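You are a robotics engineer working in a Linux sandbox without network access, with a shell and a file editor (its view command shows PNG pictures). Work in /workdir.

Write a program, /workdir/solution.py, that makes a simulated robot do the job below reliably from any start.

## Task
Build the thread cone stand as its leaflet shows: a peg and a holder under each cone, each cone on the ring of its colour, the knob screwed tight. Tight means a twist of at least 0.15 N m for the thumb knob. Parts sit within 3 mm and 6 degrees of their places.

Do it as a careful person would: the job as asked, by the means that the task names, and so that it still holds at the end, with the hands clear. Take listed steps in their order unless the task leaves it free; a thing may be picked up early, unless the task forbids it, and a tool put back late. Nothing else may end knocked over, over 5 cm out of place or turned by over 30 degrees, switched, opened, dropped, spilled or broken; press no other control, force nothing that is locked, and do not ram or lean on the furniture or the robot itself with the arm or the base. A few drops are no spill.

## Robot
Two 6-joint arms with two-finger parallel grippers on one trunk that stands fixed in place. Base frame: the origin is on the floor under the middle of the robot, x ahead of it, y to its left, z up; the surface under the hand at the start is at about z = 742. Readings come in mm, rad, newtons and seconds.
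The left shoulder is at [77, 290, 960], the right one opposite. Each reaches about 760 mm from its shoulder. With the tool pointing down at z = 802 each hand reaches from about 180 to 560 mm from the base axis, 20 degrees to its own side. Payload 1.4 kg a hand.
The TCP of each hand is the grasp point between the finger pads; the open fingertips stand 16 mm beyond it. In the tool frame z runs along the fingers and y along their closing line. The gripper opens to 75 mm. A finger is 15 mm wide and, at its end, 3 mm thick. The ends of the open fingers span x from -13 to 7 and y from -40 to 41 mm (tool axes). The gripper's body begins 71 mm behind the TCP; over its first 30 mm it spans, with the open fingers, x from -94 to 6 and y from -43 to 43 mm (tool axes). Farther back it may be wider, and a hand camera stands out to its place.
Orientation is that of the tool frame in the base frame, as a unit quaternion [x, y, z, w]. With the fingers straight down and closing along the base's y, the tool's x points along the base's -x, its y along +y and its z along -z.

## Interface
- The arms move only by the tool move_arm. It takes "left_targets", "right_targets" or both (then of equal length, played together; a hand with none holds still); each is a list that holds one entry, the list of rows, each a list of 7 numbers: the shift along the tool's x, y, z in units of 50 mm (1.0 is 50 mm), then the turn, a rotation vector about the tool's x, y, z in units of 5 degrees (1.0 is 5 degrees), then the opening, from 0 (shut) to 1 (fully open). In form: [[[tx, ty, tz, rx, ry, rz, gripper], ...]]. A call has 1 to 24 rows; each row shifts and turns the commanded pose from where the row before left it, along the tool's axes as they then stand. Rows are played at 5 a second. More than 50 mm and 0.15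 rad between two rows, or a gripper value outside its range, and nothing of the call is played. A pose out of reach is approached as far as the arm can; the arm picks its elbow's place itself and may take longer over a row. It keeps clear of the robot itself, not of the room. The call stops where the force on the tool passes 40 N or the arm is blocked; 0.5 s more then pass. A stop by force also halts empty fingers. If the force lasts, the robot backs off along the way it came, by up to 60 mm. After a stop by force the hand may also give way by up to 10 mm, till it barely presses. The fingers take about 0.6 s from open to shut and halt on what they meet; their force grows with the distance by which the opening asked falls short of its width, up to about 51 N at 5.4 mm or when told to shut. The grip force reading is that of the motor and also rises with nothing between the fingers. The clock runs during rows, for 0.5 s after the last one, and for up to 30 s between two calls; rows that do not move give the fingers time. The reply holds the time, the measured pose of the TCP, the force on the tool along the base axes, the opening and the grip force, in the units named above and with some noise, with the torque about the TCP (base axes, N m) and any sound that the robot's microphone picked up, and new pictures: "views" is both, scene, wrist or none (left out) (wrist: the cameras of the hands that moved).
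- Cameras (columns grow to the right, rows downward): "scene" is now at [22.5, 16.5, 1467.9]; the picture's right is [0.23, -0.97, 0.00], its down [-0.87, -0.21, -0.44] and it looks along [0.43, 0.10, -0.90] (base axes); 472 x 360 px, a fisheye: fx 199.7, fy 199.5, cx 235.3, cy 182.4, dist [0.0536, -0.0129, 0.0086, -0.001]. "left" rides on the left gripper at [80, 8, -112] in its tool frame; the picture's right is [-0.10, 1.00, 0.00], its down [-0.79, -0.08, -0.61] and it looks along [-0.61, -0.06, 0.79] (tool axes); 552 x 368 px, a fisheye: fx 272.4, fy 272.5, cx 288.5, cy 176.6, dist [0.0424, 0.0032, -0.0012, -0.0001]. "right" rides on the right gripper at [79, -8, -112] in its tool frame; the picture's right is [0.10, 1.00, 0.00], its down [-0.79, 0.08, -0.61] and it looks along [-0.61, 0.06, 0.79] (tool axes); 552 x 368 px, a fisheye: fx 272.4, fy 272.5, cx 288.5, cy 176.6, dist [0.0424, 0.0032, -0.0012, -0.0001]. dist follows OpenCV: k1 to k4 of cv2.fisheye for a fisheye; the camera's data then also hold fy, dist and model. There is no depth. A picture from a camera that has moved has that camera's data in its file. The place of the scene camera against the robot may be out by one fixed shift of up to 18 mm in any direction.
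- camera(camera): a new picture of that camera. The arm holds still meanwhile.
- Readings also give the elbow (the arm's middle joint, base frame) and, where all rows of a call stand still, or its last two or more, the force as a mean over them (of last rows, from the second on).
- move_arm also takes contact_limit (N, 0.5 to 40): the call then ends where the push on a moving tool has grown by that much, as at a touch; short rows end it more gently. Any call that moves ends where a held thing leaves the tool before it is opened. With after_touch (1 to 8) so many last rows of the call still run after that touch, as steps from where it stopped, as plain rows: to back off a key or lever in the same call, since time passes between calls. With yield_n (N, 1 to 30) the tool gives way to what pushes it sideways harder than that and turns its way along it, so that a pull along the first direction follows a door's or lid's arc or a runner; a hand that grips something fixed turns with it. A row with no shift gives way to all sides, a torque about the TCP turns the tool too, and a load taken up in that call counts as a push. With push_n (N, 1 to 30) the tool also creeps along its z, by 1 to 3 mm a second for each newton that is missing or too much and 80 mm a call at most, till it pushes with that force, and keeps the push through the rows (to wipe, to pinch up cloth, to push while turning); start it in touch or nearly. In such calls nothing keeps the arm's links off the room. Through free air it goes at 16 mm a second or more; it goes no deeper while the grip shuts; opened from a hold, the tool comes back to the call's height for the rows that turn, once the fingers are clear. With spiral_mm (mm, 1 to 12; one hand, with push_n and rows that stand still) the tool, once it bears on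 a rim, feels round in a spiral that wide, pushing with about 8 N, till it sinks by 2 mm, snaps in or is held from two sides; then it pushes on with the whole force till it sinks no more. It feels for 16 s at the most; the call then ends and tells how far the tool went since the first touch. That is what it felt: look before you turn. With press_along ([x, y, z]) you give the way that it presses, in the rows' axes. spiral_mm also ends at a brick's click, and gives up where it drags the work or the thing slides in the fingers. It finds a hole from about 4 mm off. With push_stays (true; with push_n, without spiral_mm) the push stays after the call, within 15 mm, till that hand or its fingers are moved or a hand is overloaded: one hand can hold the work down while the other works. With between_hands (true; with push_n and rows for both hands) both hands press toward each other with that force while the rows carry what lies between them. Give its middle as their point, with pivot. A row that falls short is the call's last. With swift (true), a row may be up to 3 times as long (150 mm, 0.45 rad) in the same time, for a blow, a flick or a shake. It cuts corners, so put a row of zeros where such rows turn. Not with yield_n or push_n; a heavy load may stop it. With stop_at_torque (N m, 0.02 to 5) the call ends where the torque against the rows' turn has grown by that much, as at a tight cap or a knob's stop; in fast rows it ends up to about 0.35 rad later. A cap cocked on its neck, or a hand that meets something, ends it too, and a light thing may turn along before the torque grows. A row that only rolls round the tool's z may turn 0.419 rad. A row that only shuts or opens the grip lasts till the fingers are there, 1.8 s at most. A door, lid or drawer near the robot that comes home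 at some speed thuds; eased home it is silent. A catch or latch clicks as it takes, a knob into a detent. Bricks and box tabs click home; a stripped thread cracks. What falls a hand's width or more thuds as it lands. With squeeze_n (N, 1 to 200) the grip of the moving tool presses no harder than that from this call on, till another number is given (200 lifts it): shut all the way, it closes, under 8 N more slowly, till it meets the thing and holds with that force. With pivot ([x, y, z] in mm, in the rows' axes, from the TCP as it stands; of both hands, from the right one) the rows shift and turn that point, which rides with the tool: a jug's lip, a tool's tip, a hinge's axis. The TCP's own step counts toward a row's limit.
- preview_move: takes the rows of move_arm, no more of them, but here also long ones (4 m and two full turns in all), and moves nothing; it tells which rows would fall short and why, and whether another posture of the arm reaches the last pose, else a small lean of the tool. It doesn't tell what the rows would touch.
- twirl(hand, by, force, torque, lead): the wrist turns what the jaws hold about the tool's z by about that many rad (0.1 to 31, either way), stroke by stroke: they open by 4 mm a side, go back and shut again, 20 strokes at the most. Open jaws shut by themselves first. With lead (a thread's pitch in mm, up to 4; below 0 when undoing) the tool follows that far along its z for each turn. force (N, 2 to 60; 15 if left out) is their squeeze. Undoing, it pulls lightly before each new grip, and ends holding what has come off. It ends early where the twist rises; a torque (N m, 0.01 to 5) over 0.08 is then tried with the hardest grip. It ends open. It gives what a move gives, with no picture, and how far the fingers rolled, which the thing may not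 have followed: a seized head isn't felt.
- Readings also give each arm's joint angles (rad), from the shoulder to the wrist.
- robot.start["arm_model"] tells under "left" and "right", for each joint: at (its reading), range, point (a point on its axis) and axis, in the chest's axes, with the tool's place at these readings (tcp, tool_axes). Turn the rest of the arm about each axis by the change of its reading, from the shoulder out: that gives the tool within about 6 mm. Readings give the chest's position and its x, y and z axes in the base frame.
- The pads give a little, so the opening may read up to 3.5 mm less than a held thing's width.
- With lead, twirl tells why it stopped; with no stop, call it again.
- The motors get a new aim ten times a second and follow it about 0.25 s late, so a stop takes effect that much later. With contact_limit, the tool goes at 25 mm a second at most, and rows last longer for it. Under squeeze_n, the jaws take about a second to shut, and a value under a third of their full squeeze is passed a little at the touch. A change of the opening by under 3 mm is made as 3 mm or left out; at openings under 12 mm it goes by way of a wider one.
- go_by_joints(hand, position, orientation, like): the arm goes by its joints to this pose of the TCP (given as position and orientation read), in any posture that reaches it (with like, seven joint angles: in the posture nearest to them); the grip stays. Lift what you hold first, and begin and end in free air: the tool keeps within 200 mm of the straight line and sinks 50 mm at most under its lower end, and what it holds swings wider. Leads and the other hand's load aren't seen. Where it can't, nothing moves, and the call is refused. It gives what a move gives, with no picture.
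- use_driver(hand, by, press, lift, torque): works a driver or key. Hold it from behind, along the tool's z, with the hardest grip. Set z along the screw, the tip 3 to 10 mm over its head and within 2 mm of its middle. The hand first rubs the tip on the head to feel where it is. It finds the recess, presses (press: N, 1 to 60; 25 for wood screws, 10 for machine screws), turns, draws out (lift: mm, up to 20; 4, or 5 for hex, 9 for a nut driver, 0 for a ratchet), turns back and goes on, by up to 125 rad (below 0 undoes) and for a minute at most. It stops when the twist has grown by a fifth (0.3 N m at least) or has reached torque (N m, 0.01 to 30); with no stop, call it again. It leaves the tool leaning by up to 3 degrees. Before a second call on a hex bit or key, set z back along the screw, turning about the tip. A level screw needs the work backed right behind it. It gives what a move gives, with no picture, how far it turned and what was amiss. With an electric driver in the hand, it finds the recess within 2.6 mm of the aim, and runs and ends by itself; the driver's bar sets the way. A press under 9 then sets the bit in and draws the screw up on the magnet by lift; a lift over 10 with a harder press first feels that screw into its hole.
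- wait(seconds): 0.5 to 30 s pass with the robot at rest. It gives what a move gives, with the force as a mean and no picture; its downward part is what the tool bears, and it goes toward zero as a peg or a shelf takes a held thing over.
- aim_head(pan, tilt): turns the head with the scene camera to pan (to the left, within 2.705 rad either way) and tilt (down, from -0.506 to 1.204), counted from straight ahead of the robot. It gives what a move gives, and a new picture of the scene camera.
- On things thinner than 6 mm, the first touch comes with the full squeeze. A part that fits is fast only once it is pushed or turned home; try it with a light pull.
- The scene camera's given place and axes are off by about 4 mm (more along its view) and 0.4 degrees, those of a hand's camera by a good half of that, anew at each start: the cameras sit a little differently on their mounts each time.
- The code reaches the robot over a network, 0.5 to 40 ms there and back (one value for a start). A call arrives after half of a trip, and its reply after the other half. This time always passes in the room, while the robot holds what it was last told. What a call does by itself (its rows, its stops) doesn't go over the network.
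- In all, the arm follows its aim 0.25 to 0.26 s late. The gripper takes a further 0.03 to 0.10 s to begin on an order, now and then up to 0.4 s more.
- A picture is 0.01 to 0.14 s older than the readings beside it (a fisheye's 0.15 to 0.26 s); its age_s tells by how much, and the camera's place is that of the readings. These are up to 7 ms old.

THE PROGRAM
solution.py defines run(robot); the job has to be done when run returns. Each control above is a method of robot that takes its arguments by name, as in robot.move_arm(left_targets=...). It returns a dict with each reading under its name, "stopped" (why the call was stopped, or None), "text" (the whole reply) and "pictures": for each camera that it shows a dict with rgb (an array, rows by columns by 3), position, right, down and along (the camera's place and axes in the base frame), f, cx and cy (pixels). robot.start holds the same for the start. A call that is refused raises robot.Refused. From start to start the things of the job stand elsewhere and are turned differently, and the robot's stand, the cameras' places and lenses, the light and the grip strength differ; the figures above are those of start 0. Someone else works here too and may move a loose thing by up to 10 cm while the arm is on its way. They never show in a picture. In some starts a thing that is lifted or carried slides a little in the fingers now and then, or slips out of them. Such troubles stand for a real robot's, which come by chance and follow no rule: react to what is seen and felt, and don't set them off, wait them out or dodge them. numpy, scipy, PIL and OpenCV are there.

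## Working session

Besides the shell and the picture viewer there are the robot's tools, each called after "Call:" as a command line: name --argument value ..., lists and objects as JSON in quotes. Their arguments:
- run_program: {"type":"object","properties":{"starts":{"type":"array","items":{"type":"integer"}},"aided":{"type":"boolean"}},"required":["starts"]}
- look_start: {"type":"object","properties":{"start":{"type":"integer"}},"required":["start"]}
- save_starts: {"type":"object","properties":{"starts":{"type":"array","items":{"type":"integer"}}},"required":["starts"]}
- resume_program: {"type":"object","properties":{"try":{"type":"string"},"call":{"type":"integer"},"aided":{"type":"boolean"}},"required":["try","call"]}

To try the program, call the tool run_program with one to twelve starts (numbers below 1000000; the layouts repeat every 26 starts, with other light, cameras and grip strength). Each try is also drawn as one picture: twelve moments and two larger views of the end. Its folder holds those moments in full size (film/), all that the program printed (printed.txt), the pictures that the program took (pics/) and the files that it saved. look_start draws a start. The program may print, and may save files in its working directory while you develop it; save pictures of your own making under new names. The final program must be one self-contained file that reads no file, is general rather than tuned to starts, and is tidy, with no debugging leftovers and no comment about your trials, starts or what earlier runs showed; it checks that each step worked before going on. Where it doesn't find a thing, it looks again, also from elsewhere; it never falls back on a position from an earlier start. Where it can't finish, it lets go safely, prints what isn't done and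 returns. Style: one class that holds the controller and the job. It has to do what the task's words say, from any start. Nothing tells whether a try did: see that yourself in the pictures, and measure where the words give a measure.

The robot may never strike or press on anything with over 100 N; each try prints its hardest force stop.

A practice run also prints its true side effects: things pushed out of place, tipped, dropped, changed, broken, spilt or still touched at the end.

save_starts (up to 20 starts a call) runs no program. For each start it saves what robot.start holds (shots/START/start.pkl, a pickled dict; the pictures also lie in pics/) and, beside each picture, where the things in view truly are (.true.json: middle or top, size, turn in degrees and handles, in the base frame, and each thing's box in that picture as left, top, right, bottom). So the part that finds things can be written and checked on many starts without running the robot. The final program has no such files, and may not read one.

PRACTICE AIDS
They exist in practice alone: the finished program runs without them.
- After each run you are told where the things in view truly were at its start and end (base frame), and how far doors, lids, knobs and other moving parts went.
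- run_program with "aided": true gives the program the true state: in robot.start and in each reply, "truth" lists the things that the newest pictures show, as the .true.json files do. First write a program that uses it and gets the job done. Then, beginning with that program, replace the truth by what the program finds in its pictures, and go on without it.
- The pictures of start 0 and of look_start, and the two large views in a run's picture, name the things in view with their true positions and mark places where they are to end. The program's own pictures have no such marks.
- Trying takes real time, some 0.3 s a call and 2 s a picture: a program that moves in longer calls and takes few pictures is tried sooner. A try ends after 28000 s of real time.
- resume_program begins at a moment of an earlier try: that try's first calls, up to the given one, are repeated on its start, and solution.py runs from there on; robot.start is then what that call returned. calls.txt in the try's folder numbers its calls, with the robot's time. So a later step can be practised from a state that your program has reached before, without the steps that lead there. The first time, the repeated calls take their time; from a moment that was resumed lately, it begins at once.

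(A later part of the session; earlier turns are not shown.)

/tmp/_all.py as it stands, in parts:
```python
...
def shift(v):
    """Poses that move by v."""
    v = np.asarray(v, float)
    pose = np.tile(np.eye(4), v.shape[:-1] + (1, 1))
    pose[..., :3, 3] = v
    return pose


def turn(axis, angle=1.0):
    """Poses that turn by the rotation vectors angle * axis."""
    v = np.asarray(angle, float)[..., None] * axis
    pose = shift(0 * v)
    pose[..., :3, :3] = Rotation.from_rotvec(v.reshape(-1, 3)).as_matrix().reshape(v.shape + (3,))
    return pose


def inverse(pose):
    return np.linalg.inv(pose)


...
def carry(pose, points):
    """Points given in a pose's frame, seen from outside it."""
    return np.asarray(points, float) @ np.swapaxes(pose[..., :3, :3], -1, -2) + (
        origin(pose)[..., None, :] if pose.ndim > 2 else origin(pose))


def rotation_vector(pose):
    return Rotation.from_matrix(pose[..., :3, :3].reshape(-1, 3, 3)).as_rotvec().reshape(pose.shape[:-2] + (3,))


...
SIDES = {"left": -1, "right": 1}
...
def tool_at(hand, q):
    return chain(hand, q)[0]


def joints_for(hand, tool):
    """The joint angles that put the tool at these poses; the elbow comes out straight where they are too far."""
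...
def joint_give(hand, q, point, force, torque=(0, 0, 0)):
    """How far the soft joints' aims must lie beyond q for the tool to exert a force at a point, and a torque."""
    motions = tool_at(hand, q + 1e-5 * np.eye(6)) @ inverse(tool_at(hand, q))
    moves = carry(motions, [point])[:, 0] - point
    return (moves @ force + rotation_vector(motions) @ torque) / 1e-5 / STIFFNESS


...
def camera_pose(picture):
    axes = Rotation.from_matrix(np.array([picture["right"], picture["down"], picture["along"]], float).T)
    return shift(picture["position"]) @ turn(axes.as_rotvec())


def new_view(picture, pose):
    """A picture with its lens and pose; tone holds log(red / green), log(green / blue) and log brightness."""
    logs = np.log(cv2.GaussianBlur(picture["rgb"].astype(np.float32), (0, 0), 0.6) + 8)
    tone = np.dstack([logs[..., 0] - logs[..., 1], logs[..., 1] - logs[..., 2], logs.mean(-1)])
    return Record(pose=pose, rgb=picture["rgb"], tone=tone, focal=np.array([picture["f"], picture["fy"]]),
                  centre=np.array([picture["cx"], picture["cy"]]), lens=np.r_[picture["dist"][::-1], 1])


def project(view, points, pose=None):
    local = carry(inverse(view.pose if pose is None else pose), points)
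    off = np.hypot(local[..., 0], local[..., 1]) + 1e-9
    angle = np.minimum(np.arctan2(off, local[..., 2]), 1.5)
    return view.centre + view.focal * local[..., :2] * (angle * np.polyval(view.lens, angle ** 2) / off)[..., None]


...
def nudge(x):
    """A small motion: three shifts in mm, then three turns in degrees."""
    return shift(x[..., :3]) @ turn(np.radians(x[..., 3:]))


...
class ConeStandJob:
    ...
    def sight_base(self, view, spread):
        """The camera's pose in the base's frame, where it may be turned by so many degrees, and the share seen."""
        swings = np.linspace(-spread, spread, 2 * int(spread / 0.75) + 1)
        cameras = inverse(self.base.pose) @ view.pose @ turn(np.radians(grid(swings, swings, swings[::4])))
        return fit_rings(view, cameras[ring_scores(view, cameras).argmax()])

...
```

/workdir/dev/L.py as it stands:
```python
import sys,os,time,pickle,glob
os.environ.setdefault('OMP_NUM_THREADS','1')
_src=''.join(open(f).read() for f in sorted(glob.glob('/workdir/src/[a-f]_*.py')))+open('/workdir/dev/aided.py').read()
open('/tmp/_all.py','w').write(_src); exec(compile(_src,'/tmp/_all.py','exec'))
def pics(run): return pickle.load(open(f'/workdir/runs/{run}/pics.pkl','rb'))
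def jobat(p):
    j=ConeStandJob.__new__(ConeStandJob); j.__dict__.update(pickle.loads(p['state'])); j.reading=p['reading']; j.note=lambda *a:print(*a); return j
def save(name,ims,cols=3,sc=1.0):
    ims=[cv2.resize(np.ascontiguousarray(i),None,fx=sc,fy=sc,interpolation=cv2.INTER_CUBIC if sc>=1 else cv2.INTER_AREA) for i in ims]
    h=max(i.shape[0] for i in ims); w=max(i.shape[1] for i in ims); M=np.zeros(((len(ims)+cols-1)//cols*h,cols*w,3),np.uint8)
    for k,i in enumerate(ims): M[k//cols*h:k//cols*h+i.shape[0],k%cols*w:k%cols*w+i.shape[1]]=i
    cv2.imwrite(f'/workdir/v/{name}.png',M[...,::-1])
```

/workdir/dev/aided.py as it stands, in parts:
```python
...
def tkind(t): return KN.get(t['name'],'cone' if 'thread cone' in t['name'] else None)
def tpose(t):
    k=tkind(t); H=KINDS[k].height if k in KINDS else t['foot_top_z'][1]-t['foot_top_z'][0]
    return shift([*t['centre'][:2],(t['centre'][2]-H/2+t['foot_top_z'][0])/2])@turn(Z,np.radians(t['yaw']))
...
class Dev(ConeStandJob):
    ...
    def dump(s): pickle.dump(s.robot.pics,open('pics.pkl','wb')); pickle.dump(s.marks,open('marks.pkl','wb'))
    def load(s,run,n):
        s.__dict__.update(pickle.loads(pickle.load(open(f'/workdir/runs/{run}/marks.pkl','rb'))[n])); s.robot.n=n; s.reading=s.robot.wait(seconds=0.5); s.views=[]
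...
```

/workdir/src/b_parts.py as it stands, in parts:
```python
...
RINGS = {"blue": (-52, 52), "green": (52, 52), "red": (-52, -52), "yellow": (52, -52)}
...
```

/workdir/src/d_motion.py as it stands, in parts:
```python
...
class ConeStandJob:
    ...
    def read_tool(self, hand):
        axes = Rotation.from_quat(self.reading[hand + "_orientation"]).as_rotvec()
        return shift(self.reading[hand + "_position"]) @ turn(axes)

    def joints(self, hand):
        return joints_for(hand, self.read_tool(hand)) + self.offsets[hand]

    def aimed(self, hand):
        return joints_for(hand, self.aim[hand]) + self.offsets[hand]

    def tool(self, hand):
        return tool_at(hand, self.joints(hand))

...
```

```bash
cd /workdir && cat > dev/sag.py <<'E'
exec(open('/workdir/dev/L.py').read())
def sights(run,nmax=1e9):
    out=[]
    for p in pics(run):
        if p['cam']=='scene' or p['n']>nmax: continue
        j=jobat(p); h=p['cam']; v=new_view(p['pic'],j.tool(h)@j.mount[h]); cam,sh=j.sight_base(v,6)
        b=[t for t in p['truth'] if tkind(t)=='base']
        if sh>0.45 and b: out.append((h,joints_for(h,j.read_tool(h)),cam,sh,p['n'],tpose(b[0]),inverse(j.read_tool(h))@camera_pose(p['pic']),np.delete(p['reading'][h+'_joint angles'],2)))
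    return out
if __name__=='__main__':
    D={r:sights(r,n) for r,n in (('016_start0',60),('016_start3',330),('016_start11',330))}
    pickle.dump(D,open('/tmp/sights.pkl','wb'))
E
python dev/sag.py; cat > /tmp/a.py <<'E'
exec(open('/workdir/dev/L.py').read())
np.set_printoptions(precision=2)
D=pickle.load(open('/tmp/sights.pkl','rb'))
def lev(h,q): return joint_give(h,q,carry(tool_at(h,q),[-30,0,-100]),-10*Z)
for run,S in D.items():
  L=np.array([lev(s[0],s[1]) for s in S]); Q=np.array([s[1] for s in S]); C=np.array([s[2] for s in S]); H=np.array([s[0]=='right' for s in S])
  M={h:[s[6] for s in S if s[0]==h][0] for h in SIDES}
  for mode in (0,1):
    sig=np.r_[np.tile([1,1,1,3,3,3,2.5,2.5,2.5,.25,.25,.25],2),15,15,15,3,[1e-4+mode]*5]
    def res(x,show=0):
        B=S[0][5]@shift(x[24:27])@turn(Z,np.radians(x[27])); R=np.zeros((len(S),6))
        for k,h in enumerate(SIDES):
            m=H==k; E=inverse(B@C[m])@tool_at(h,Q[m]+np.radians(x[12*k:12*k+6])+L[m]*np.r_[0,x[28:33]])@M[h]@nudge(x[12*k+6:12*k+12])
            R[m]=np.c_[carry(E,[[0,-30,160]])[:,0]-[0,-30,160],np.degrees(rotation_vector(E))]
        return R if show else np.r_[x/sig,(R/([.5]*3+[.15]*3)).ravel()]
    o=least_squares(res,np.zeros(33),loss='soft_l1',f_scale=2); R=res(o.x,1)
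    print(run,len(S),mode,'cost %.0f'%o.cost,'med',1.48*np.median(abs(R),0),'max',abs(R).max(0),'\n   off',o.x[:6],o.x[12:18],'base',S[0][5][:3,:3]@o.x[24:27],'flex',o.x[28:])
  print('   outl',[(s[4],round(s[3],2),r.round(1)) for s,r in zip(S,R) if abs(r[:3]).max()>2])
E
python /tmp/a.py
```

```text
016_start0 13 0 cost 144 med [1.02 0.39 0.9  0.12 0.14 0.2 ] max [10.44  4.21 10.26  0.39  0.59  0.5 ] 
   off [ 0.22 -0.28  1.31  3.14  0.96  0.33] [-0.77 -0.49  0.49  5.27 -1.13  0.19] base [-20.98   0.91  -0.6 ] flex [-0.  0.  0. -0.  0.]
016_start0 13 1 cost 136 med [0.85 0.47 0.72 0.15 0.13 0.07] max [10.63  4.29  9.53  0.36  0.54  0.2 ] 
   off [ 0.3  -0.58  1.28  3.66  0.97  0.34] [-0.88 -1.    0.84  5.59 -1.13  0.25] base [-20.31   0.02   0.58] flex [ 0.11 -0.31  0.09  0.01  0.57]
   outl [(24, np.float64(0.65), array([-10.6,   4.3,  -9.5,  -0.1,  -0.5,   0. ]))]
016_start3 25 0 cost 105 med [0.75 0.71 0.57 0.09 0.13 0.17] max [2.09 1.98 1.87 0.24 0.24 0.3 ] 
   off [-0.23 -0.    0.47  1.26 -0.66  1.69] [-0.79 -0.3   0.49  1.27 -1.68 -1.27] base [-7.71 -0.64  1.98] flex [ 0.  0.  0. -0.  0.]
016_start3 25 1 cost 92 med [0.91 0.54 0.37 0.07 0.14 0.14] max [1.89 1.43 2.02 0.21 0.21 0.31] 
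   off [-0.25 -1.19  1.2   0.98 -0.83  1.59] [-0.85 -1.13  0.81  1.54 -1.71 -1.26] base [-7.6  -1.01  3.25] flex [ 0.24 -0.3   0.09 -0.05  0.22]
   outl [(27, np.float64(0.84), array([ 0.3,  0.6,  2. , -0.1,  0. ,  0. ]))]
016_start11 28 0 cost 109 med [0.51 0.7  0.46 0.12 0.13 0.18] max [1.7  1.53 1.3  0.68 0.35 0.59] 
   off [-0.06  0.14  0.24  0.33  0.63  2.04] [ 0.28  0.08  0.45 -0.44  0.77 -1.22] base [-1.49 -0.69  0.11] flex [-0.  0.  0. -0.  0.]
016_start11 28 1 cost 84 med [0.55 0.67 0.35 0.14 0.12 0.16] max [1.28 1.76 1.06 0.31 0.33 0.6 ] 
   off [-0.13 -0.89  0.12  0.59  0.61  1.99] [ 0.29 -0.86  0.2  -0.12  0.82 -1.22] base [-1.18 -0.46  0.87] flex [ 0.29 -0.03  0.11  0.02  0.3 ]
   outl []
```

```bash
cd /workdir && cat > /tmp/a.py <<'E'
exec(open('/workdir/dev/L.py').read())
np.set_printoptions(precision=2)
D=pickle.load(open('/tmp/sights.pkl','rb'))
def lev(h,q): return joint_give(h,q,carry(tool_at(h,q),[-30,0,-100]),-10*Z)
for run,S in D.items():
  L=np.array([lev(s[0],s[1]) for s in S]); Q=np.array([s[1] for s in S]); C=np.array([s[2] for s in S]); H=np.array([s[0]=='right' for s in S])
  M={h:[s[6] for s in S if s[0]==h][0] for h in SIDES}
  for mode in (0,1):
    sig=np.r_[np.tile([1,1,1,3,3,3,2.5,2.5,2.5,.25,.25,.25],2),15,15,15,.3,[1e-4+mode*.5]*5,15,15,15]
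    def res(x,show=0):
        R=np.zeros((len(S),6))
        for k,h in enumerate(SIDES):
            B=shift(-(x[33:36] if k else x[24:27]))@S[0][5]@turn(Z,np.radians(x[27]))
            m=H==k; E=inverse(B@C[m])@tool_at(h,Q[m]+np.radians(x[12*k:12*k+6])+L[m]*np.r_[0,x[28:33]])@M[h]@nudge(x[12*k+6:12*k+12])
            R[m]=np.c_[carry(E,[[0,-30,160]])[:,0]-[0,-30,160],np.degrees(rotation_vector(E))]
        return R if show else np.r_[x/sig,(R/([.5]*3+[.15]*3)).ravel()]
    o=least_squares(res,np.zeros(36),loss='soft_l1',f_scale=2); R=res(o.x,1)
    print(run,len(S),mode,'cost %.0f'%o.cost,'med',1.48*np.median(abs(R),0),'max',abs(R).max(0),'flex',o.x[28:33])
    for k,h in enumerate(SIDES): print('   ',h,'off',o.x[12*k:12*k+6],'mount',o.x[12*k+6:12*k+12],'shift',o.x[33:36] if k else o.x[24:27])
E
python /tmp/a.py
```

```text
016_start0 13 0 cost 134 med [1.23 0.72 0.92 0.09 0.14 0.23] max [8.37 6.48 1.9  0.37 0.56 0.49] flex [-0.  0.  0. -0.  0.]
    left off [ 0.12 -0.33  0.99  3.5   0.95  0.36] mount [ 0.88  2.62 -1.47 -0.21  0.11  0.06] shift [19.9  -0.91 -1.69]
    right off [-0.52 -0.25  2.11  3.43 -1.13  0.28] mount [ -1.38 -14.85  10.57   0.21  -0.01   0.03] shift [22.06 -0.45 21.49]
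016_start0 13 1 cost 125 med [0.72 0.58 0.67 0.15 0.15 0.12] max [8.52 6.45 1.75 0.39 0.48 0.18] flex [-0.   -0.1   0.08 -0.02  0.48]
    left off [ 0.17 -0.13  0.47  3.95  0.95  0.43] mount [ 0.86  2.15 -0.77 -0.19  0.12  0.06] shift [18.58  0.33 -2.19]
    right off [-0.34 -0.1   1.88  3.65 -1.12  0.51] mount [ -1.32 -14.92  10.59   0.18  -0.02   0.02] shift [22.77 -1.79 20.82]
016_start3 25 0 cost 103 med [0.84 0.58 0.6  0.09 0.12 0.13] max [2.02 1.92 1.84 0.24 0.22 0.32] flex [ 0.  0.  0. -0.  0.]
    left off [-0.45  0.17  0.19  1.31 -0.56  1.91] mount [-0.17 -1.31 -1.82  0.32  0.16  0.11] shift [ 4.93 -0.57 -1.9 ]
    right off [-0.22 -0.29  0.51  1.24 -1.68 -1.22] mount [ 2.59 -2.65 -4.25 -0.21  0.19  0.07] shift [ 8.15 -3.43 -1.68]
016_start3 25 1 cost 92 med [0.9  0.54 0.4  0.07 0.13 0.11] max [1.9  1.35 2.   0.21 0.21 0.32] flex [ 0.22 -0.27  0.09 -0.04  0.17]
    left off [-0.65 -1.1   0.91  1.15 -0.76  1.72] mount [-0.21 -1.43 -1.6   0.32  0.18  0.12] shift [ 3.62 -1.95 -4.69]
    right off [-0.25 -1.03  0.76  1.48 -1.7  -1.24] mount [ 2.57 -3.16 -3.82 -0.22  0.16  0.05] shift [ 7.96 -3.28 -2.65]
016_start11 28 0 cost 108 med [0.56 0.72 0.46 0.13 0.13 0.15] max [1.65 1.72 1.24 0.66 0.4  0.52] flex [ 0.  0.  0. -0.  0.]
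    left off [-0.02  0.13  0.29  0.3   0.63  1.98] mount [ 2.43  1.2   1.58 -0.11 -0.07 -0.13] shift [1.87 0.74 0.15]
    right off [ 0.04  0.02  0.49 -0.42  0.79 -1.33] mount [ 1.41 -0.51 -3.02  0.03  0.06  0.  ] shift [ 0.34  2.18 -0.53]
016_start11 28 1 cost 83 med [0.59 0.66 0.34 0.13 0.11 0.15] max [1.38 1.79 1.04 0.28 0.38 0.54] flex [ 0.33 -0.04  0.11  0.03  0.25]
    left off [-0.06 -1.06  0.23  0.59  0.6   1.93] mount [ 2.34  0.48  2.39 -0.11 -0.06 -0.13] shift [ 1.85  0.54 -0.97]
    right off [ 0.04 -1.04  0.3  -0.11  0.83 -1.31] mount [ 1.43 -1.5  -2.29 -0.07  0.08  0.01] shift [ 0.13  2.13 -1.35]
```

```bash
cd /workdir && cat > /tmp/a.py <<'E'
exec(open('/workdir/dev/L.py').read())
np.set_printoptions(precision=2)
for run in ('016_start0',):
  P=pics(run)
  for p in P[8:15]:
    j=jobat(p); h=p['cam']; r=p['reading']
    print(p['n'],'lag',np.degrees(j.aimed(h)-j.joints(h)),r[h+'_ft_force'],r[h+'_torque'],r[h+'_elbow'],p['pic'].get('age_s'),[t['centre'] for t in p['truth'] if tkind(t)=='base'],[t.get('box') for t in p['truth'] if tkind(t)=='base'])
  ims=[]
  for p in P[8:11]:
    j=jobat(p); h=p['cam']; v=new_view(p['pic'],j.tool(h)@j.mount[h]); cam,sh=j.sight_base(v,6); im=v.rgb.copy()
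    c=np.array([(x,y,z) for x in(-100,100) for y in(-100,100) for z in(0,26)]+[(0,0,26)]+[(*a,26) for a in RINGS.values()],float)
    for x,y in project(v,c,cam): cv2.circle(im,(int(x),int(y)),2,(255,255,255),-1)
    ims.append(im)
  save('a',ims,3)
print(P[0]['pic'].keys()); print(P[3]['reading']['text'])
E
python /tmp/a.py
```

```text
22 lag [ 0.07  0.46 -0.08 -0.06  0.14 -0.33] [-2.1, -2.2, 0.0] [0.02, -0.04, 0.0] [178.8, -112.9, 1130.2] 0.201 [[362.0, 84.0, 755.0]] [None]
24 lag [-0.04 -0.26  0.94  0.72 -0.06  0.36] [-0.7, 0.3, 0.6] [0.09, -0.16, 0.01] [273.1, -139.9, 1054.9] 0.205 [[362.0, 84.0, 755.0]] [None]
26 lag [-0.05 -0.49  0.07 -0.09 -0.19  0.33] [2.8, 0.0, -0.5] [-0.06, 0.0, 0.03] [210.1, -227.1, 1179.9] 0.206 [[362.0, 84.0, 755.0]] [None]
28 lag [ 0.18  0.1   0.1   0.35  0.36 -0.12] [1.4, 0.4, 0.6] [0.0, -0.02, -0.01] [163.0, -210.9, 1197.1] 0.216 [[362.0, 84.0, 755.0]] [None]
30 lag [ 0.04  0.65 -0.59  0.36  0.13  0.07] [-0.3, -2.1, -0.4] [0.02, -0.01, 0.04] [177.1, -149.2, 1161.0] 0.196 [[362.0, 84.0, 755.0]] [None]
32 lag [ 0.1  -0.34  0.17 -0.21  0.45  0.2 ] [1.7, 2.2, -1.5] [-0.02, 0.03, 0.04] [152.9, -172.9, 1185.0] 0.21 [[362.0, 84.0, 755.0]] [None]
34 lag [ 0.37  0.78 -0.81  0.7   0.61  0.54] [-1.1, -1.9, -1.3] [0.04, 0.0, 0.04] [200.0, -98.9, 1099.1] 0.19 [[362.0, 84.0, 755.0]] [None]
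dict_keys(['position', 'right', 'down', 'along', 'f', 'cx', 'cy', 'fy', 'dist', 'model', 'age_s', 'rgb'])
clock: 24.6
left_position: [316.5, 114.8, 813.4]
left_orientation: [0.367, 0.796, -0.092, 0.473]
left_ft_force: [1.2, 0.7, -0.3]
left_mean force: [1.06, -0.09, 1.08]
left_torque: [0.04, 0.05, 0.01]
left_finger_gap: 74.9
left_grip_force: 0.1
left_joint angles: [0.679, 0.171, 0.0, 2.922, -0.955, 1.616, -0.211]
left_elbow: [110.2, 259.1, 1220.1]
right_position: [125.2, -528.7, 1077.1]
right_orientation: [0.588, 0.778, -0.131, 0.176]
right_ft_force: [-0.4, -0.5, 1.6]
right_mean force: [0.17, -0.47, 1.0]
right_torque: [-0.01, -0.03, -0.01]
right_finger_gap: 74.9
right_grip_force: 0.1
right_joint angles: [-1.297, -0.293, 0.0, 1.695, 1.299, 1.567, -0.002]
right_elbow: [45.1, -246.2, 1213.0]
left joints allow a turn about the tool's z of: [1.571, -0.698]
chest position: [-0.1, 0.0, 959.8]
chest axes: [[1.0, 0.0, 0.0], [0.0, 1.0, 0.0], [0.0, 0.0, 1.0]]
head pan, tilt: [0.002, 0.998]
```

View /workdir/v/a.png

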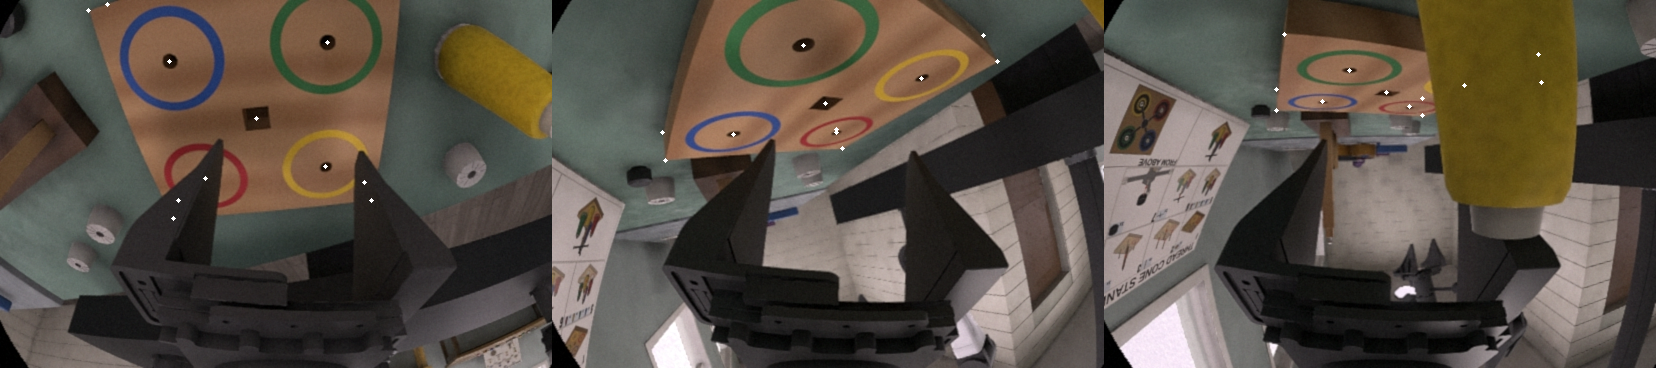

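```bash
cd /workdir; ls; wc -l src/*.py dev/*.py; cat src/a_geom.py
```

```text
dev
pics
runs
shots
solution.py
src
start0
v
   153 src/a_geom.py
   121 src/b_parts.py
    98 src/c_vision.py
   247 src/d_motion.py
    80 src/e_see.py
   205 src/f_job.py
    12 dev/L.py
    83 dev/aided.py
    22 dev/dry.py
    29 dev/fake.py
    27 dev/kin.py
    19 dev/lay.py
     1 dev/m0.py
    14 dev/m1.py
    37 dev/m2.py
    26 dev/m3.py
    19 dev/mont.py
    38 dev/plan_test.py
    12 dev/sag.py
    13 dev/t.py
    38 dev/t2.py
    12 dev/tags.py
    63 dev/vis.py
    40 dev/x1.py
    14 dev/x10.py
    18 dev/x11.py
    17 dev/x2.py
    35 dev/x3.py
    28 dev/x4.py
    32 dev/x5.py
    27 dev/x6.py
    26 dev/x7.py
    26 dev/x8.py
    32 dev/x9.py
    62 dev/xlib.py
   100 dev/ylib.py
  1826 total
"""Build the thread cone stand in its leaflet's order: pegs, mast, holders, cones, cross, knob.

Lengths are in mm, angles in rad, forces in N. A pose is a 4 x 4 matrix in the robot's base frame; a part's own
frame has its origin in the middle of its foot and z along its axis.
"""
from types import SimpleNamespace as Record

import cv2
import numpy as np
from scipy.ndimage import uniform_filter1d
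from scipy.optimize import least_squares, linear_sum_assignment
from scipy.sparse.csgraph import dijkstra
from scipy.spatial import ConvexHull
from scipy.spatial.transform import Rotation

X, Y, Z = np.eye(3)


# ---------------------------------------------------------------------------------------------------- geometry

def unit(v):
    return v / np.maximum(np.linalg.norm(v, axis=-1, keepdims=True), 1e-9)


def shift(v):
    """Poses that move by v."""
    v = np.asarray(v, float)
    pose = np.tile(np.eye(4), v.shape[:-1] + (1, 1))
    pose[..., :3, 3] = v
    return pose


def turn(axis, angle=1.0):
    """Poses that turn by the rotation vectors angle * axis."""
    v = np.asarray(angle, float)[..., None] * axis
    pose = shift(0 * v)
    pose[..., :3, :3] = Rotation.from_rotvec(v.reshape(-1, 3)).as_matrix().reshape(v.shape + (3,))
    return pose


def inverse(pose):
    return np.linalg.inv(pose)


def origin(pose):
    return pose[..., :3, 3]


def carry(pose, points):
    """Points given in a pose's frame, seen from outside it."""
    return np.asarray(points, float) @ np.swapaxes(pose[..., :3, :3], -1, -2) + (
        origin(pose)[..., None, :] if pose.ndim > 2 else origin(pose))


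def rotation_vector(pose):
    return Rotation.from_matrix(pose[..., :3, :3].reshape(-1, 3, 3)).as_rotvec().reshape(pose.shape[:-2] + (3,))


def about(point, motion):
    """A motion whose turning takes place about the point."""
    return shift(point) @ motion @ shift(-np.asarray(point))


def heading(pose):
    return np.arctan2(pose[1, 0], pose[0, 0])


# ---------------------------------------------------------------------------------------------------- the robot

SIDES = {"left": -1, "right": 1}
OTHER = {"left": "right", "right": "left"}
JOINT_LOW = np.array([-2.583, -1.535, 0.55, -1.535, 0.035, -2.059])
JOINT_HIGH = np.array([3.019, 2.059, 3.054, 1.535, 3.106, 2.059])
STIFFNESS = np.array([80, 80, 80, 10, 10, 10]) * 1e3  # of the joints, N mm per rad
UPPER_ARM, FOREARM, FOREARM_BEND, WRIST_LINK = 264.0, 252.25, 0.2402, 74.0
HAND_OFFSET = np.array([44.0, 0.0, 166.3])
PARKED = np.array([-1.3, -0.3, 1.7, 1.3, 1.57, 0.0])
FULL_GAP = 75.0


def yaw_axis(hand):
    return np.array([60.0, -300.0 * SIDES[hand], 960.0])


def chain(hand, q):
    """The tool's pose, and the middles of shoulder, elbow, wrist and swivel, at the joint angles q."""
    side, q = SIDES[hand], np.asarray(q, float)
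    yaw, pitch = side * q[..., 0], q[..., 1] + q[..., 2] + q[..., 3]
    outward = np.stack([np.cos(yaw), np.sin(yaw), 0 * yaw], -1)
    points = [yaw_axis(hand) + 20 * outward]
    for length, angle in ((UPPER_ARM, q[..., 1]), (FOREARM, q[..., 1] + q[..., 2] - FOREARM_BEND),
                          (WRIST_LINK, pitch)):
        points.append(points[-1] + length * (outward * np.sin(angle)[..., None] + Z * np.cos(angle)[..., None]))
    axes = turn(Z, yaw) @ turn(Y, pitch) @ turn(X, side * (q[..., 4] - np.pi / 2)) @ turn(Z, side * q[..., 5])
    return shift(points[-1]) @ axes @ shift(HAND_OFFSET), points


def tool_at(hand, q):
    return chain(hand, q)[0]


def joints_for(hand, tool):
    """The joint angles that put the tool at these poses; the elbow comes out straight where they are too far."""
    side = SIDES[hand]
    swivel = origin(tool @ shift(-HAND_OFFSET)) - yaw_axis(hand)
    yaw = np.arctan2(swivel[..., 1], swivel[..., 0])
    axes = turn(Z, -yaw) @ tool
    pitch = np.arctan2(axes[..., 0, 2], axes[..., 2, 2]) % (2 * np.pi)
    out = np.hypot(swivel[..., 0], swivel[..., 1]) - 20 - WRIST_LINK * np.sin(pitch)
    up = swivel[..., 2] - WRIST_LINK * np.cos(pitch)
    bend = np.arccos(np.clip((out ** 2 + up ** 2 - UPPER_ARM ** 2 - FOREARM ** 2) / (2 * UPPER_ARM * FOREARM), -1, 1))
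    lift = np.arctan2(out, up) - np.arctan2(FOREARM * np.sin(bend), UPPER_ARM + FOREARM * np.cos(bend))
    return np.stack([side * yaw, lift, bend + FOREARM_BEND, pitch - lift - bend - FOREARM_BEND,
                     np.pi / 2 + side * np.arcsin(np.clip(-axes[..., 1, 2], -1, 1)),
                     side * np.arctan2(axes[..., 1, 0], axes[..., 1, 1])], -1)


def joint_room(q):
    """How far the nearest joint is from the end of its range."""
    return np.minimum(q - JOINT_LOW, JOINT_HIGH - q).min(-1)


def joint_give(hand, q, point, force, torque=(0, 0, 0)):
    """How far the soft joints' aims must lie beyond q for the tool to exert a force at a point, and a torque."""
    motions = tool_at(hand, q + 1e-5 * np.eye(6)) @ inverse(tool_at(hand, q))
    moves = carry(motions, [point])[:, 0] - point
    return (moves @ force + rotation_vector(motions) @ torque) / 1e-5 / STIFFNESS


def hand_balls(gap):
    """Balls (x, y, z, radius) that fill the hand, in the tool's frame. The fingertips come first."""
    balls = []
    for z, radius, xs in ((13, 3, (-3, 4)), (4, 4.5, (-11, -4, 3)), (-8, 6, (-21, -10, 1)), (-21, 8, (-31, -16, -1)),
                          (-36, 10.5, (-48, -26, -4)), (-52, 13, (-83, -57, -31, -6))):
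        balls += [(x, side * (gap / 2 + radius), z, radius) for x in xs for side in (-1, 1)]
    balls += [(x, y, -78, 16) for x in (-80, -56, -32, -8) for y in (-28, 0, 28)]
    balls += [(-44, 0, z, 32) for z in (-105, -135, -165)]
    balls += [(x, 0, -122, 9) for x in (-4, 14, 32, 50, 66)] + [(87, 0, -121, 24)]
    return np.array(balls, float)


FINGERTIP_BALLS = 10


def arm_balls(hand, q, in_hand):
    """Middles and radii of balls that fill hand and arm at the joint angles q; those of the hand come first."""
    tool, (shoulder, elbow, wrist, swivel) = chain(hand, q)
    motor = unit(np.cross(swivel - wrist, np.cross(Z, shoulder - yaw_axis(hand))))
    links = [(swivel + 60 * motor, 36), (swivel, 36), (wrist, 42)]
    links += [(wrist + share * (elbow - wrist), 48) for share in (0.25, 0.5, 0.75, 1)]
    links += [(elbow + share * (shoulder - elbow), 50) for share in (0.3, 0.6, 1)]
    middles = np.concatenate([carry(tool, in_hand[:, :3]), np.stack([middle for middle, _ in links], -2)], -2)
    return middles, np.r_[in_hand[:, 3], [radius for _, radius in links]]
```

```bash
cd /workdir; cat src/b_parts.py src/c_vision.py
```

```text
# ---------------------------------------------------------------------------------------------------- the things

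def solid(tint, frame, half, corners, slope=None):
    """A convex piece of a thing: its faces and edges for the cameras, its half sizes for keeping clear."""
    hull = ConvexHull(corners)
    edges = np.array([[*np.delete(hull.simplices[a], k), a, b] for a, others in enumerate(hull.neighbors)
                      for k, b in enumerate(others) if a < b and hull.equations[a, :3] @ hull.equations[b, :3] < 0.9999])
    return Record(tint=tint, frame=frame, half=np.array(half), slope=slope, corners=corners, ends=corners[edges[:, :2]],
                  sides=hull.equations[edges[:, 2:]], faces=np.unique(hull.equations.round(5), axis=0))


def drum(tint, low, high, radius, top_radius=None, at=(0, 0), facets=32):
    top_radius, half = top_radius or radius, (high - low) / 2
    ring = turn(Z, np.arange(facets) * 2 * np.pi / facets)[:, :3, 0]
    corners = np.vstack([radius * ring - half * Z, top_radius * ring + half * Z])
    return solid(tint, shift([*at, low + half]), [(radius + top_radius) / 2] * 2 + [half], corners,
                 (top_radius - radius) / (2 * half))


def slab(tint, low, high, length, width=None, angle=0.0, at=(0, 0), lean=0.0):
    half = np.array([length, width or length, high - low]) / 2
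    corners = np.array([(x, y, z) for x in (-1, 1) for y in (-1, 1) for z in (-1, 1)]) * half
    return solid(tint, shift([*at, low + half[2]]) @ turn(Z, angle) @ turn(Y, lean), half, corners)


def distance(piece, points):
    """How far points, given in a piece's own frame, lie outside it."""
    beyond = np.abs(points) - piece.half
    if piece.slope is not None:
        radius = piece.half[0] + piece.slope * np.clip(points[..., 2], -piece.half[2], piece.half[2])
        beyond = np.stack([np.hypot(points[..., 0], points[..., 1]) - radius, beyond[..., 2]], -1)
    return np.linalg.norm(np.maximum(beyond, 0), axis=-1) + np.minimum(beyond.max(-1), 0)


RINGS = {"blue": (-52, 52), "green": (52, 52), "red": (-52, -52), "yellow": (52, -52)}
RING_RADIUS, BASE_TOP = 33.62, 26.0
RACK_MAST, RACK_PEGS, RACK_FLOOR = -100.0, (-50.0, 0.0, 50.0, 100.0), 6.0
PEG_FOOT, MAST_FOOT, MAST_SHOULDER, TENON_TOP, MAST_LENGTH = 8.0, 8.0, 185.0, 202.0, 212.0

SHAPES = {
    "base": [slab("wood", 0, BASE_TOP, 200)],
    "rack": [slab("brown", 0, 26, 255, 70)],
    "leaflet": [slab("white", -17, 282, 4, 420, at=(-25, 0), lean=0.49)],
    "peg": [drum("wood", 0, 95, 5)],
    "mast": [slab("wood", 0, MAST_SHOULDER, 18), slab("wood", MAST_SHOULDER, TENON_TOP, 12),
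             drum(None, TENON_TOP, MAST_LENGTH, 2.5)],
    "holder": [drum("white", 0, 28, 21.5, 20)],
    "cone": [drum("thread", 0, 103, 29, 20), drum("white", 103, 114, 12)],
    "cross": [slab("black", 0, 18, 26)] + [slab("black", 5, 13, 136, 7, a) for a in (np.pi / 4, -np.pi / 4)]
             + [drum("white", 5, 13, 7, at=at) for at in RINGS.values()],
    "knob": [drum("black", 0, 19, 15)],
    "trunk": [slab(None, 810, 850, 250, 880, at=(38, 0)), drum(None, 860, 1520, 40, at=(-35, 0))],
}
SHOULDER = drum(None, -100, 45, 72)


def column(radius, low, high, count):
    return [(0, 0, z, radius) for z in np.linspace(low, high, count)]


# For each kind of part:
#   height, width  its length, and its width where it is gripped
#   sides          how many ways round it can be gripped and set down (a round part counts as many)
#   grip           the height on its axis that is gripped, and how far beyond the TCP the fingers touch it
#   squeeze        the grip force
#   foot           its foot's height in the finished stand
#   entry          how far above that place it meets what it goes into or onto
#   clear          how far above that place it is free of all that
#   lean, drag     the lean with which its rim is hooked in, and the way it is then drawn along the lean
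#   push           the force that sends it home
#   balls          balls that fill it, for keeping it clear while it is carried
KINDS = {
    "peg": Record(height=95, width=10, sides=24, grip=(73, 0), squeeze=200, foot=PEG_FOOT, entry=BASE_TOP - PEG_FOOT,
                  clear=BASE_TOP - PEG_FOOT, lean=0.22, drag=4.0, push=30, balls=column(6, 6, 89, 9)),
    "mast": Record(height=212, width=18, sides=4, grip=(160, 0), squeeze=200, foot=MAST_FOOT,
                   entry=BASE_TOP - MAST_FOOT, clear=BASE_TOP - MAST_FOOT, lean=0.12, drag=5.0, push=30,
                   balls=column(13, 12, 200, 12)),
    "holder": Record(height=28, width=42, sides=24, grip=(16.5, 6), squeeze=200, foot=BASE_TOP,
                     entry=PEG_FOOT + 95 - BASE_TOP, clear=PEG_FOOT + 95 - BASE_TOP, lean=0.22, drag=-4.0, push=12,
                     balls=column(24, 16, 16, 1)),
    "cone": Record(height=114, width=45, sides=24, grip=(85, 0), squeeze=20, foot=BASE_TOP, entry=28,
                   clear=PEG_FOOT + 95 - BASE_TOP, lean=0.0, drag=0.0, push=6,
                   balls=column(33, 22, 22, 1) + column(28, 50, 90, 3)),
    "cross": Record(height=18, width=26, sides=4, grip=(16, 8), squeeze=200, foot=MAST_FOOT + MAST_SHOULDER,
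                    entry=TENON_TOP - MAST_SHOULDER, clear=MAST_LENGTH - MAST_SHOULDER, lean=0.12, drag=-2.0, push=12,
                    balls=column(16, 12, 12, 1) + [(x * k, y * k, 9, 9) for x, y in RINGS.values()
                                                   for k in (0.4, 0.6, 0.8, 1)]),
    "knob": Record(height=19, width=30, sides=24, grip=(13, 8), squeeze=200, foot=MAST_FOOT + MAST_SHOULDER + 18,
                   entry=MAST_LENGTH - MAST_SHOULDER - 18, clear=MAST_LENGTH - MAST_SHOULDER - 18, lean=0.2, drag=-2.0, push=5,
                   balls=column(16, 12, 12, 1)),
}
TILTS = np.radians([-20, -10, 0, 10, 20, 30, 40, 50, 60])
ROOMY, TRAVEL_ROOM, LEAST_ROOM = 30.0, 22.0, 5.0


def open_gap(kind):
    return min(KINDS[kind].width + 24, FULL_GAP)


def hover_height(kind):
    """How far the hand rises from its grip till the fingertips are well over the part's top."""
    spec = KINDS[kind]
    return spec.height - spec.grip[0] - spec.grip[1] + 40


def grip_poses(kind, tilts):
    """The tool's poses in a part's frame, for each tilt against the part's axis and each way round."""
    spec = KINDS[kind]
    rounds = turn(Z, np.arange(spec.sides) * 2 * np.pi / spec.sides)
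    return rounds @ (shift(spec.grip[0] * Z) @ turn(Y, np.pi - tilts) @ shift(-spec.grip[1] * Z))[:, None]


def new_thing(kind, pose, colour=None):
    """seat is the part's pose on the base once it has been fitted."""
    return Record(kind=kind, colour=colour, pose=pose, seat=None)


def name(part):
    return f"{part.colour} cone" if part.colour else part.kind


# ---------------------------------------------------------------------------------------------------- seeing

# How each ring differs from the wood round it, in log(red / green) and log(green / blue).
RING_HUES = {"blue": (-0.74, -1.0), "green": (-0.85, 0.15), "red": (0.85, -0.39), "yellow": (-0.14, 0.83)}


def camera_pose(picture):
    axes = Rotation.from_matrix(np.array([picture["right"], picture["down"], picture["along"]], float).T)
    return shift(picture["position"]) @ turn(axes.as_rotvec())


def new_view(picture, pose):
    """A picture with its lens and pose; tone holds log(red / green), log(green / blue) and log brightness."""
    logs = np.log(cv2.GaussianBlur(picture["rgb"].astype(np.float32), (0, 0), 0.6) + 8)
    tone = np.dstack([logs[..., 0] - logs[..., 1], logs[..., 1] - logs[..., 2], logs.mean(-1)])
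    return Record(pose=pose, rgb=picture["rgb"], tone=tone, focal=np.array([picture["f"], picture["fy"]]),
                  centre=np.array([picture["cx"], picture["cy"]]), lens=np.r_[picture["dist"][::-1], 1])


def project(view, points, pose=None):
    local = carry(inverse(view.pose if pose is None else pose), points)
    off = np.hypot(local[..., 0], local[..., 1]) + 1e-9
    angle = np.minimum(np.arctan2(off, local[..., 2]), 1.5)
    return view.centre + view.focal * local[..., :2] * (angle * np.polyval(view.lens, angle ** 2) / off)[..., None]


def rays(view, pixels):
    flat = (np.asarray(pixels, float) - view.centre) / view.focal
    angle = bent = np.linalg.norm(flat, axis=-1) + 1e-9
    for _ in range(6):
        angle = bent / np.polyval(view.lens, angle ** 2)
    local = np.concatenate([flat * (np.sin(angle) / bent)[..., None], np.cos(angle)[..., None]], -1)
    return local @ view.pose[:3, :3].T


def sample(image, pixels):
    flat = np.asarray(pixels, np.float32).reshape(-1, 2)
    padded = np.vstack([flat, np.zeros((1024 - len(flat) % 1024, 2), np.float32)]).reshape(-1, 1024, 2)
    values = cv2.remap(image, padded, None, cv2.INTER_LINEAR, borderMode=cv2.BORDER_REPLICATE)
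    return values.reshape((-1,) + image.shape[2:])[:len(flat)].reshape(np.shape(pixels)[:-1] + image.shape[2:])


def in_picture(view, pixels):
    return np.all((pixels > 3) & (pixels < np.array(view.tone.shape[1::-1]) - 4), -1)


def ring_marks(count=48):
    """Points along the middle of the base's rings, the outward direction there, and what to weigh the tone by."""
    outward = turn(Z, np.arange(count) * 2 * np.pi / count)[:, :3, 0]
    points = np.vstack([np.r_[at, BASE_TOP] + RING_RADIUS * outward for at in RINGS.values()])
    hues = np.repeat([(*RING_HUES[colour], 0) for colour in RINGS], count, 0)
    return points, np.tile(outward, (len(RINGS), 1)), hues / (hues ** 2).sum(1, keepdims=True)


def ring_scores(view, cameras):
    """How well the rings show, for each of many camera poses in the base's frame."""
    points, outward, hues = (marks[::3] for marks in ring_marks())
    pixels = project(view, np.vstack([points, points - 6.5 * outward, points + 6.5 * outward]), cameras)
    pixels = pixels.reshape(len(cameras), 3, -1, 2)
    strength = (sample(view.tone, pixels) * hues).sum(-1)
    return (np.clip(strength[:, 0] - strength[:, 1:].max(1), 0, 0.7) * in_picture(view, pixels[:, 0])).mean(1)


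def fit_rings(view, camera):
    """Refine a camera's pose in the base's frame from the four rings. Returns it with the share of the rings seen."""
    points, outward, hues = ring_marks()
    for reach in (7, 3, 2):
        steps = np.arange(-reach - 7, reach + 7.01, 0.25)
        pixels = project(view, points[:, None] + steps[:, None] * outward[:, None], camera[None])
        strength = (sample(view.tone, pixels) * hues[:, None]).sum(-1)
        smooth = uniform_filter1d(strength, 17, axis=1)
        ridge = smooth[:, 24:-24] - np.maximum(smooth[:, :-48], smooth[:, 48:])
        window = ridge.argmax(1)[:, None] + np.arange(49)
        profile = np.take_along_axis(strength, window, 1)
        before, after = profile[:, :5].mean(1), profile[:, -5:].mean(1)
        seen = (ridge.max(1) > 0.4) & in_picture(view, pixels).all(1) & (np.abs(before - after) < 0.3)
        if seen.sum() < 20:
            return camera, 0.0
        profile = profile - np.linspace(before, after, 49).T
        weight = np.clip(profile / np.maximum(profile.max(1, keepdims=True), 1e-3) - 0.25, 1e-6, 0.5)
        found = project(view, points + np.average(steps[window], 1, weight)[:, None] * outward, camera)[seen]
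        along = unit(project(view, points + np.cross(Z, outward), camera) - project(view, points, camera))[seen]
        across = along[:, ::-1] * [-1, 1]
        fit = least_squares(lambda x: ((project(view, points[seen], camera @ nudge(x)) - found) * across).sum(1),
                            np.zeros(6), loss="cauchy", f_scale=0.5)
        camera = camera @ nudge(fit.x)
    return camera, (np.abs(fit.fun) < 0.7).sum() / len(points)


def nudge(x):
    """A small motion: three shifts in mm, then three turns in degrees."""
    return shift(x[..., :3]) @ turn(np.radians(x[..., 3:]))


def grid(*axes):
    return np.stack(np.meshgrid(*axes, indexing="ij"), -1).reshape(-1, len(axes))
```

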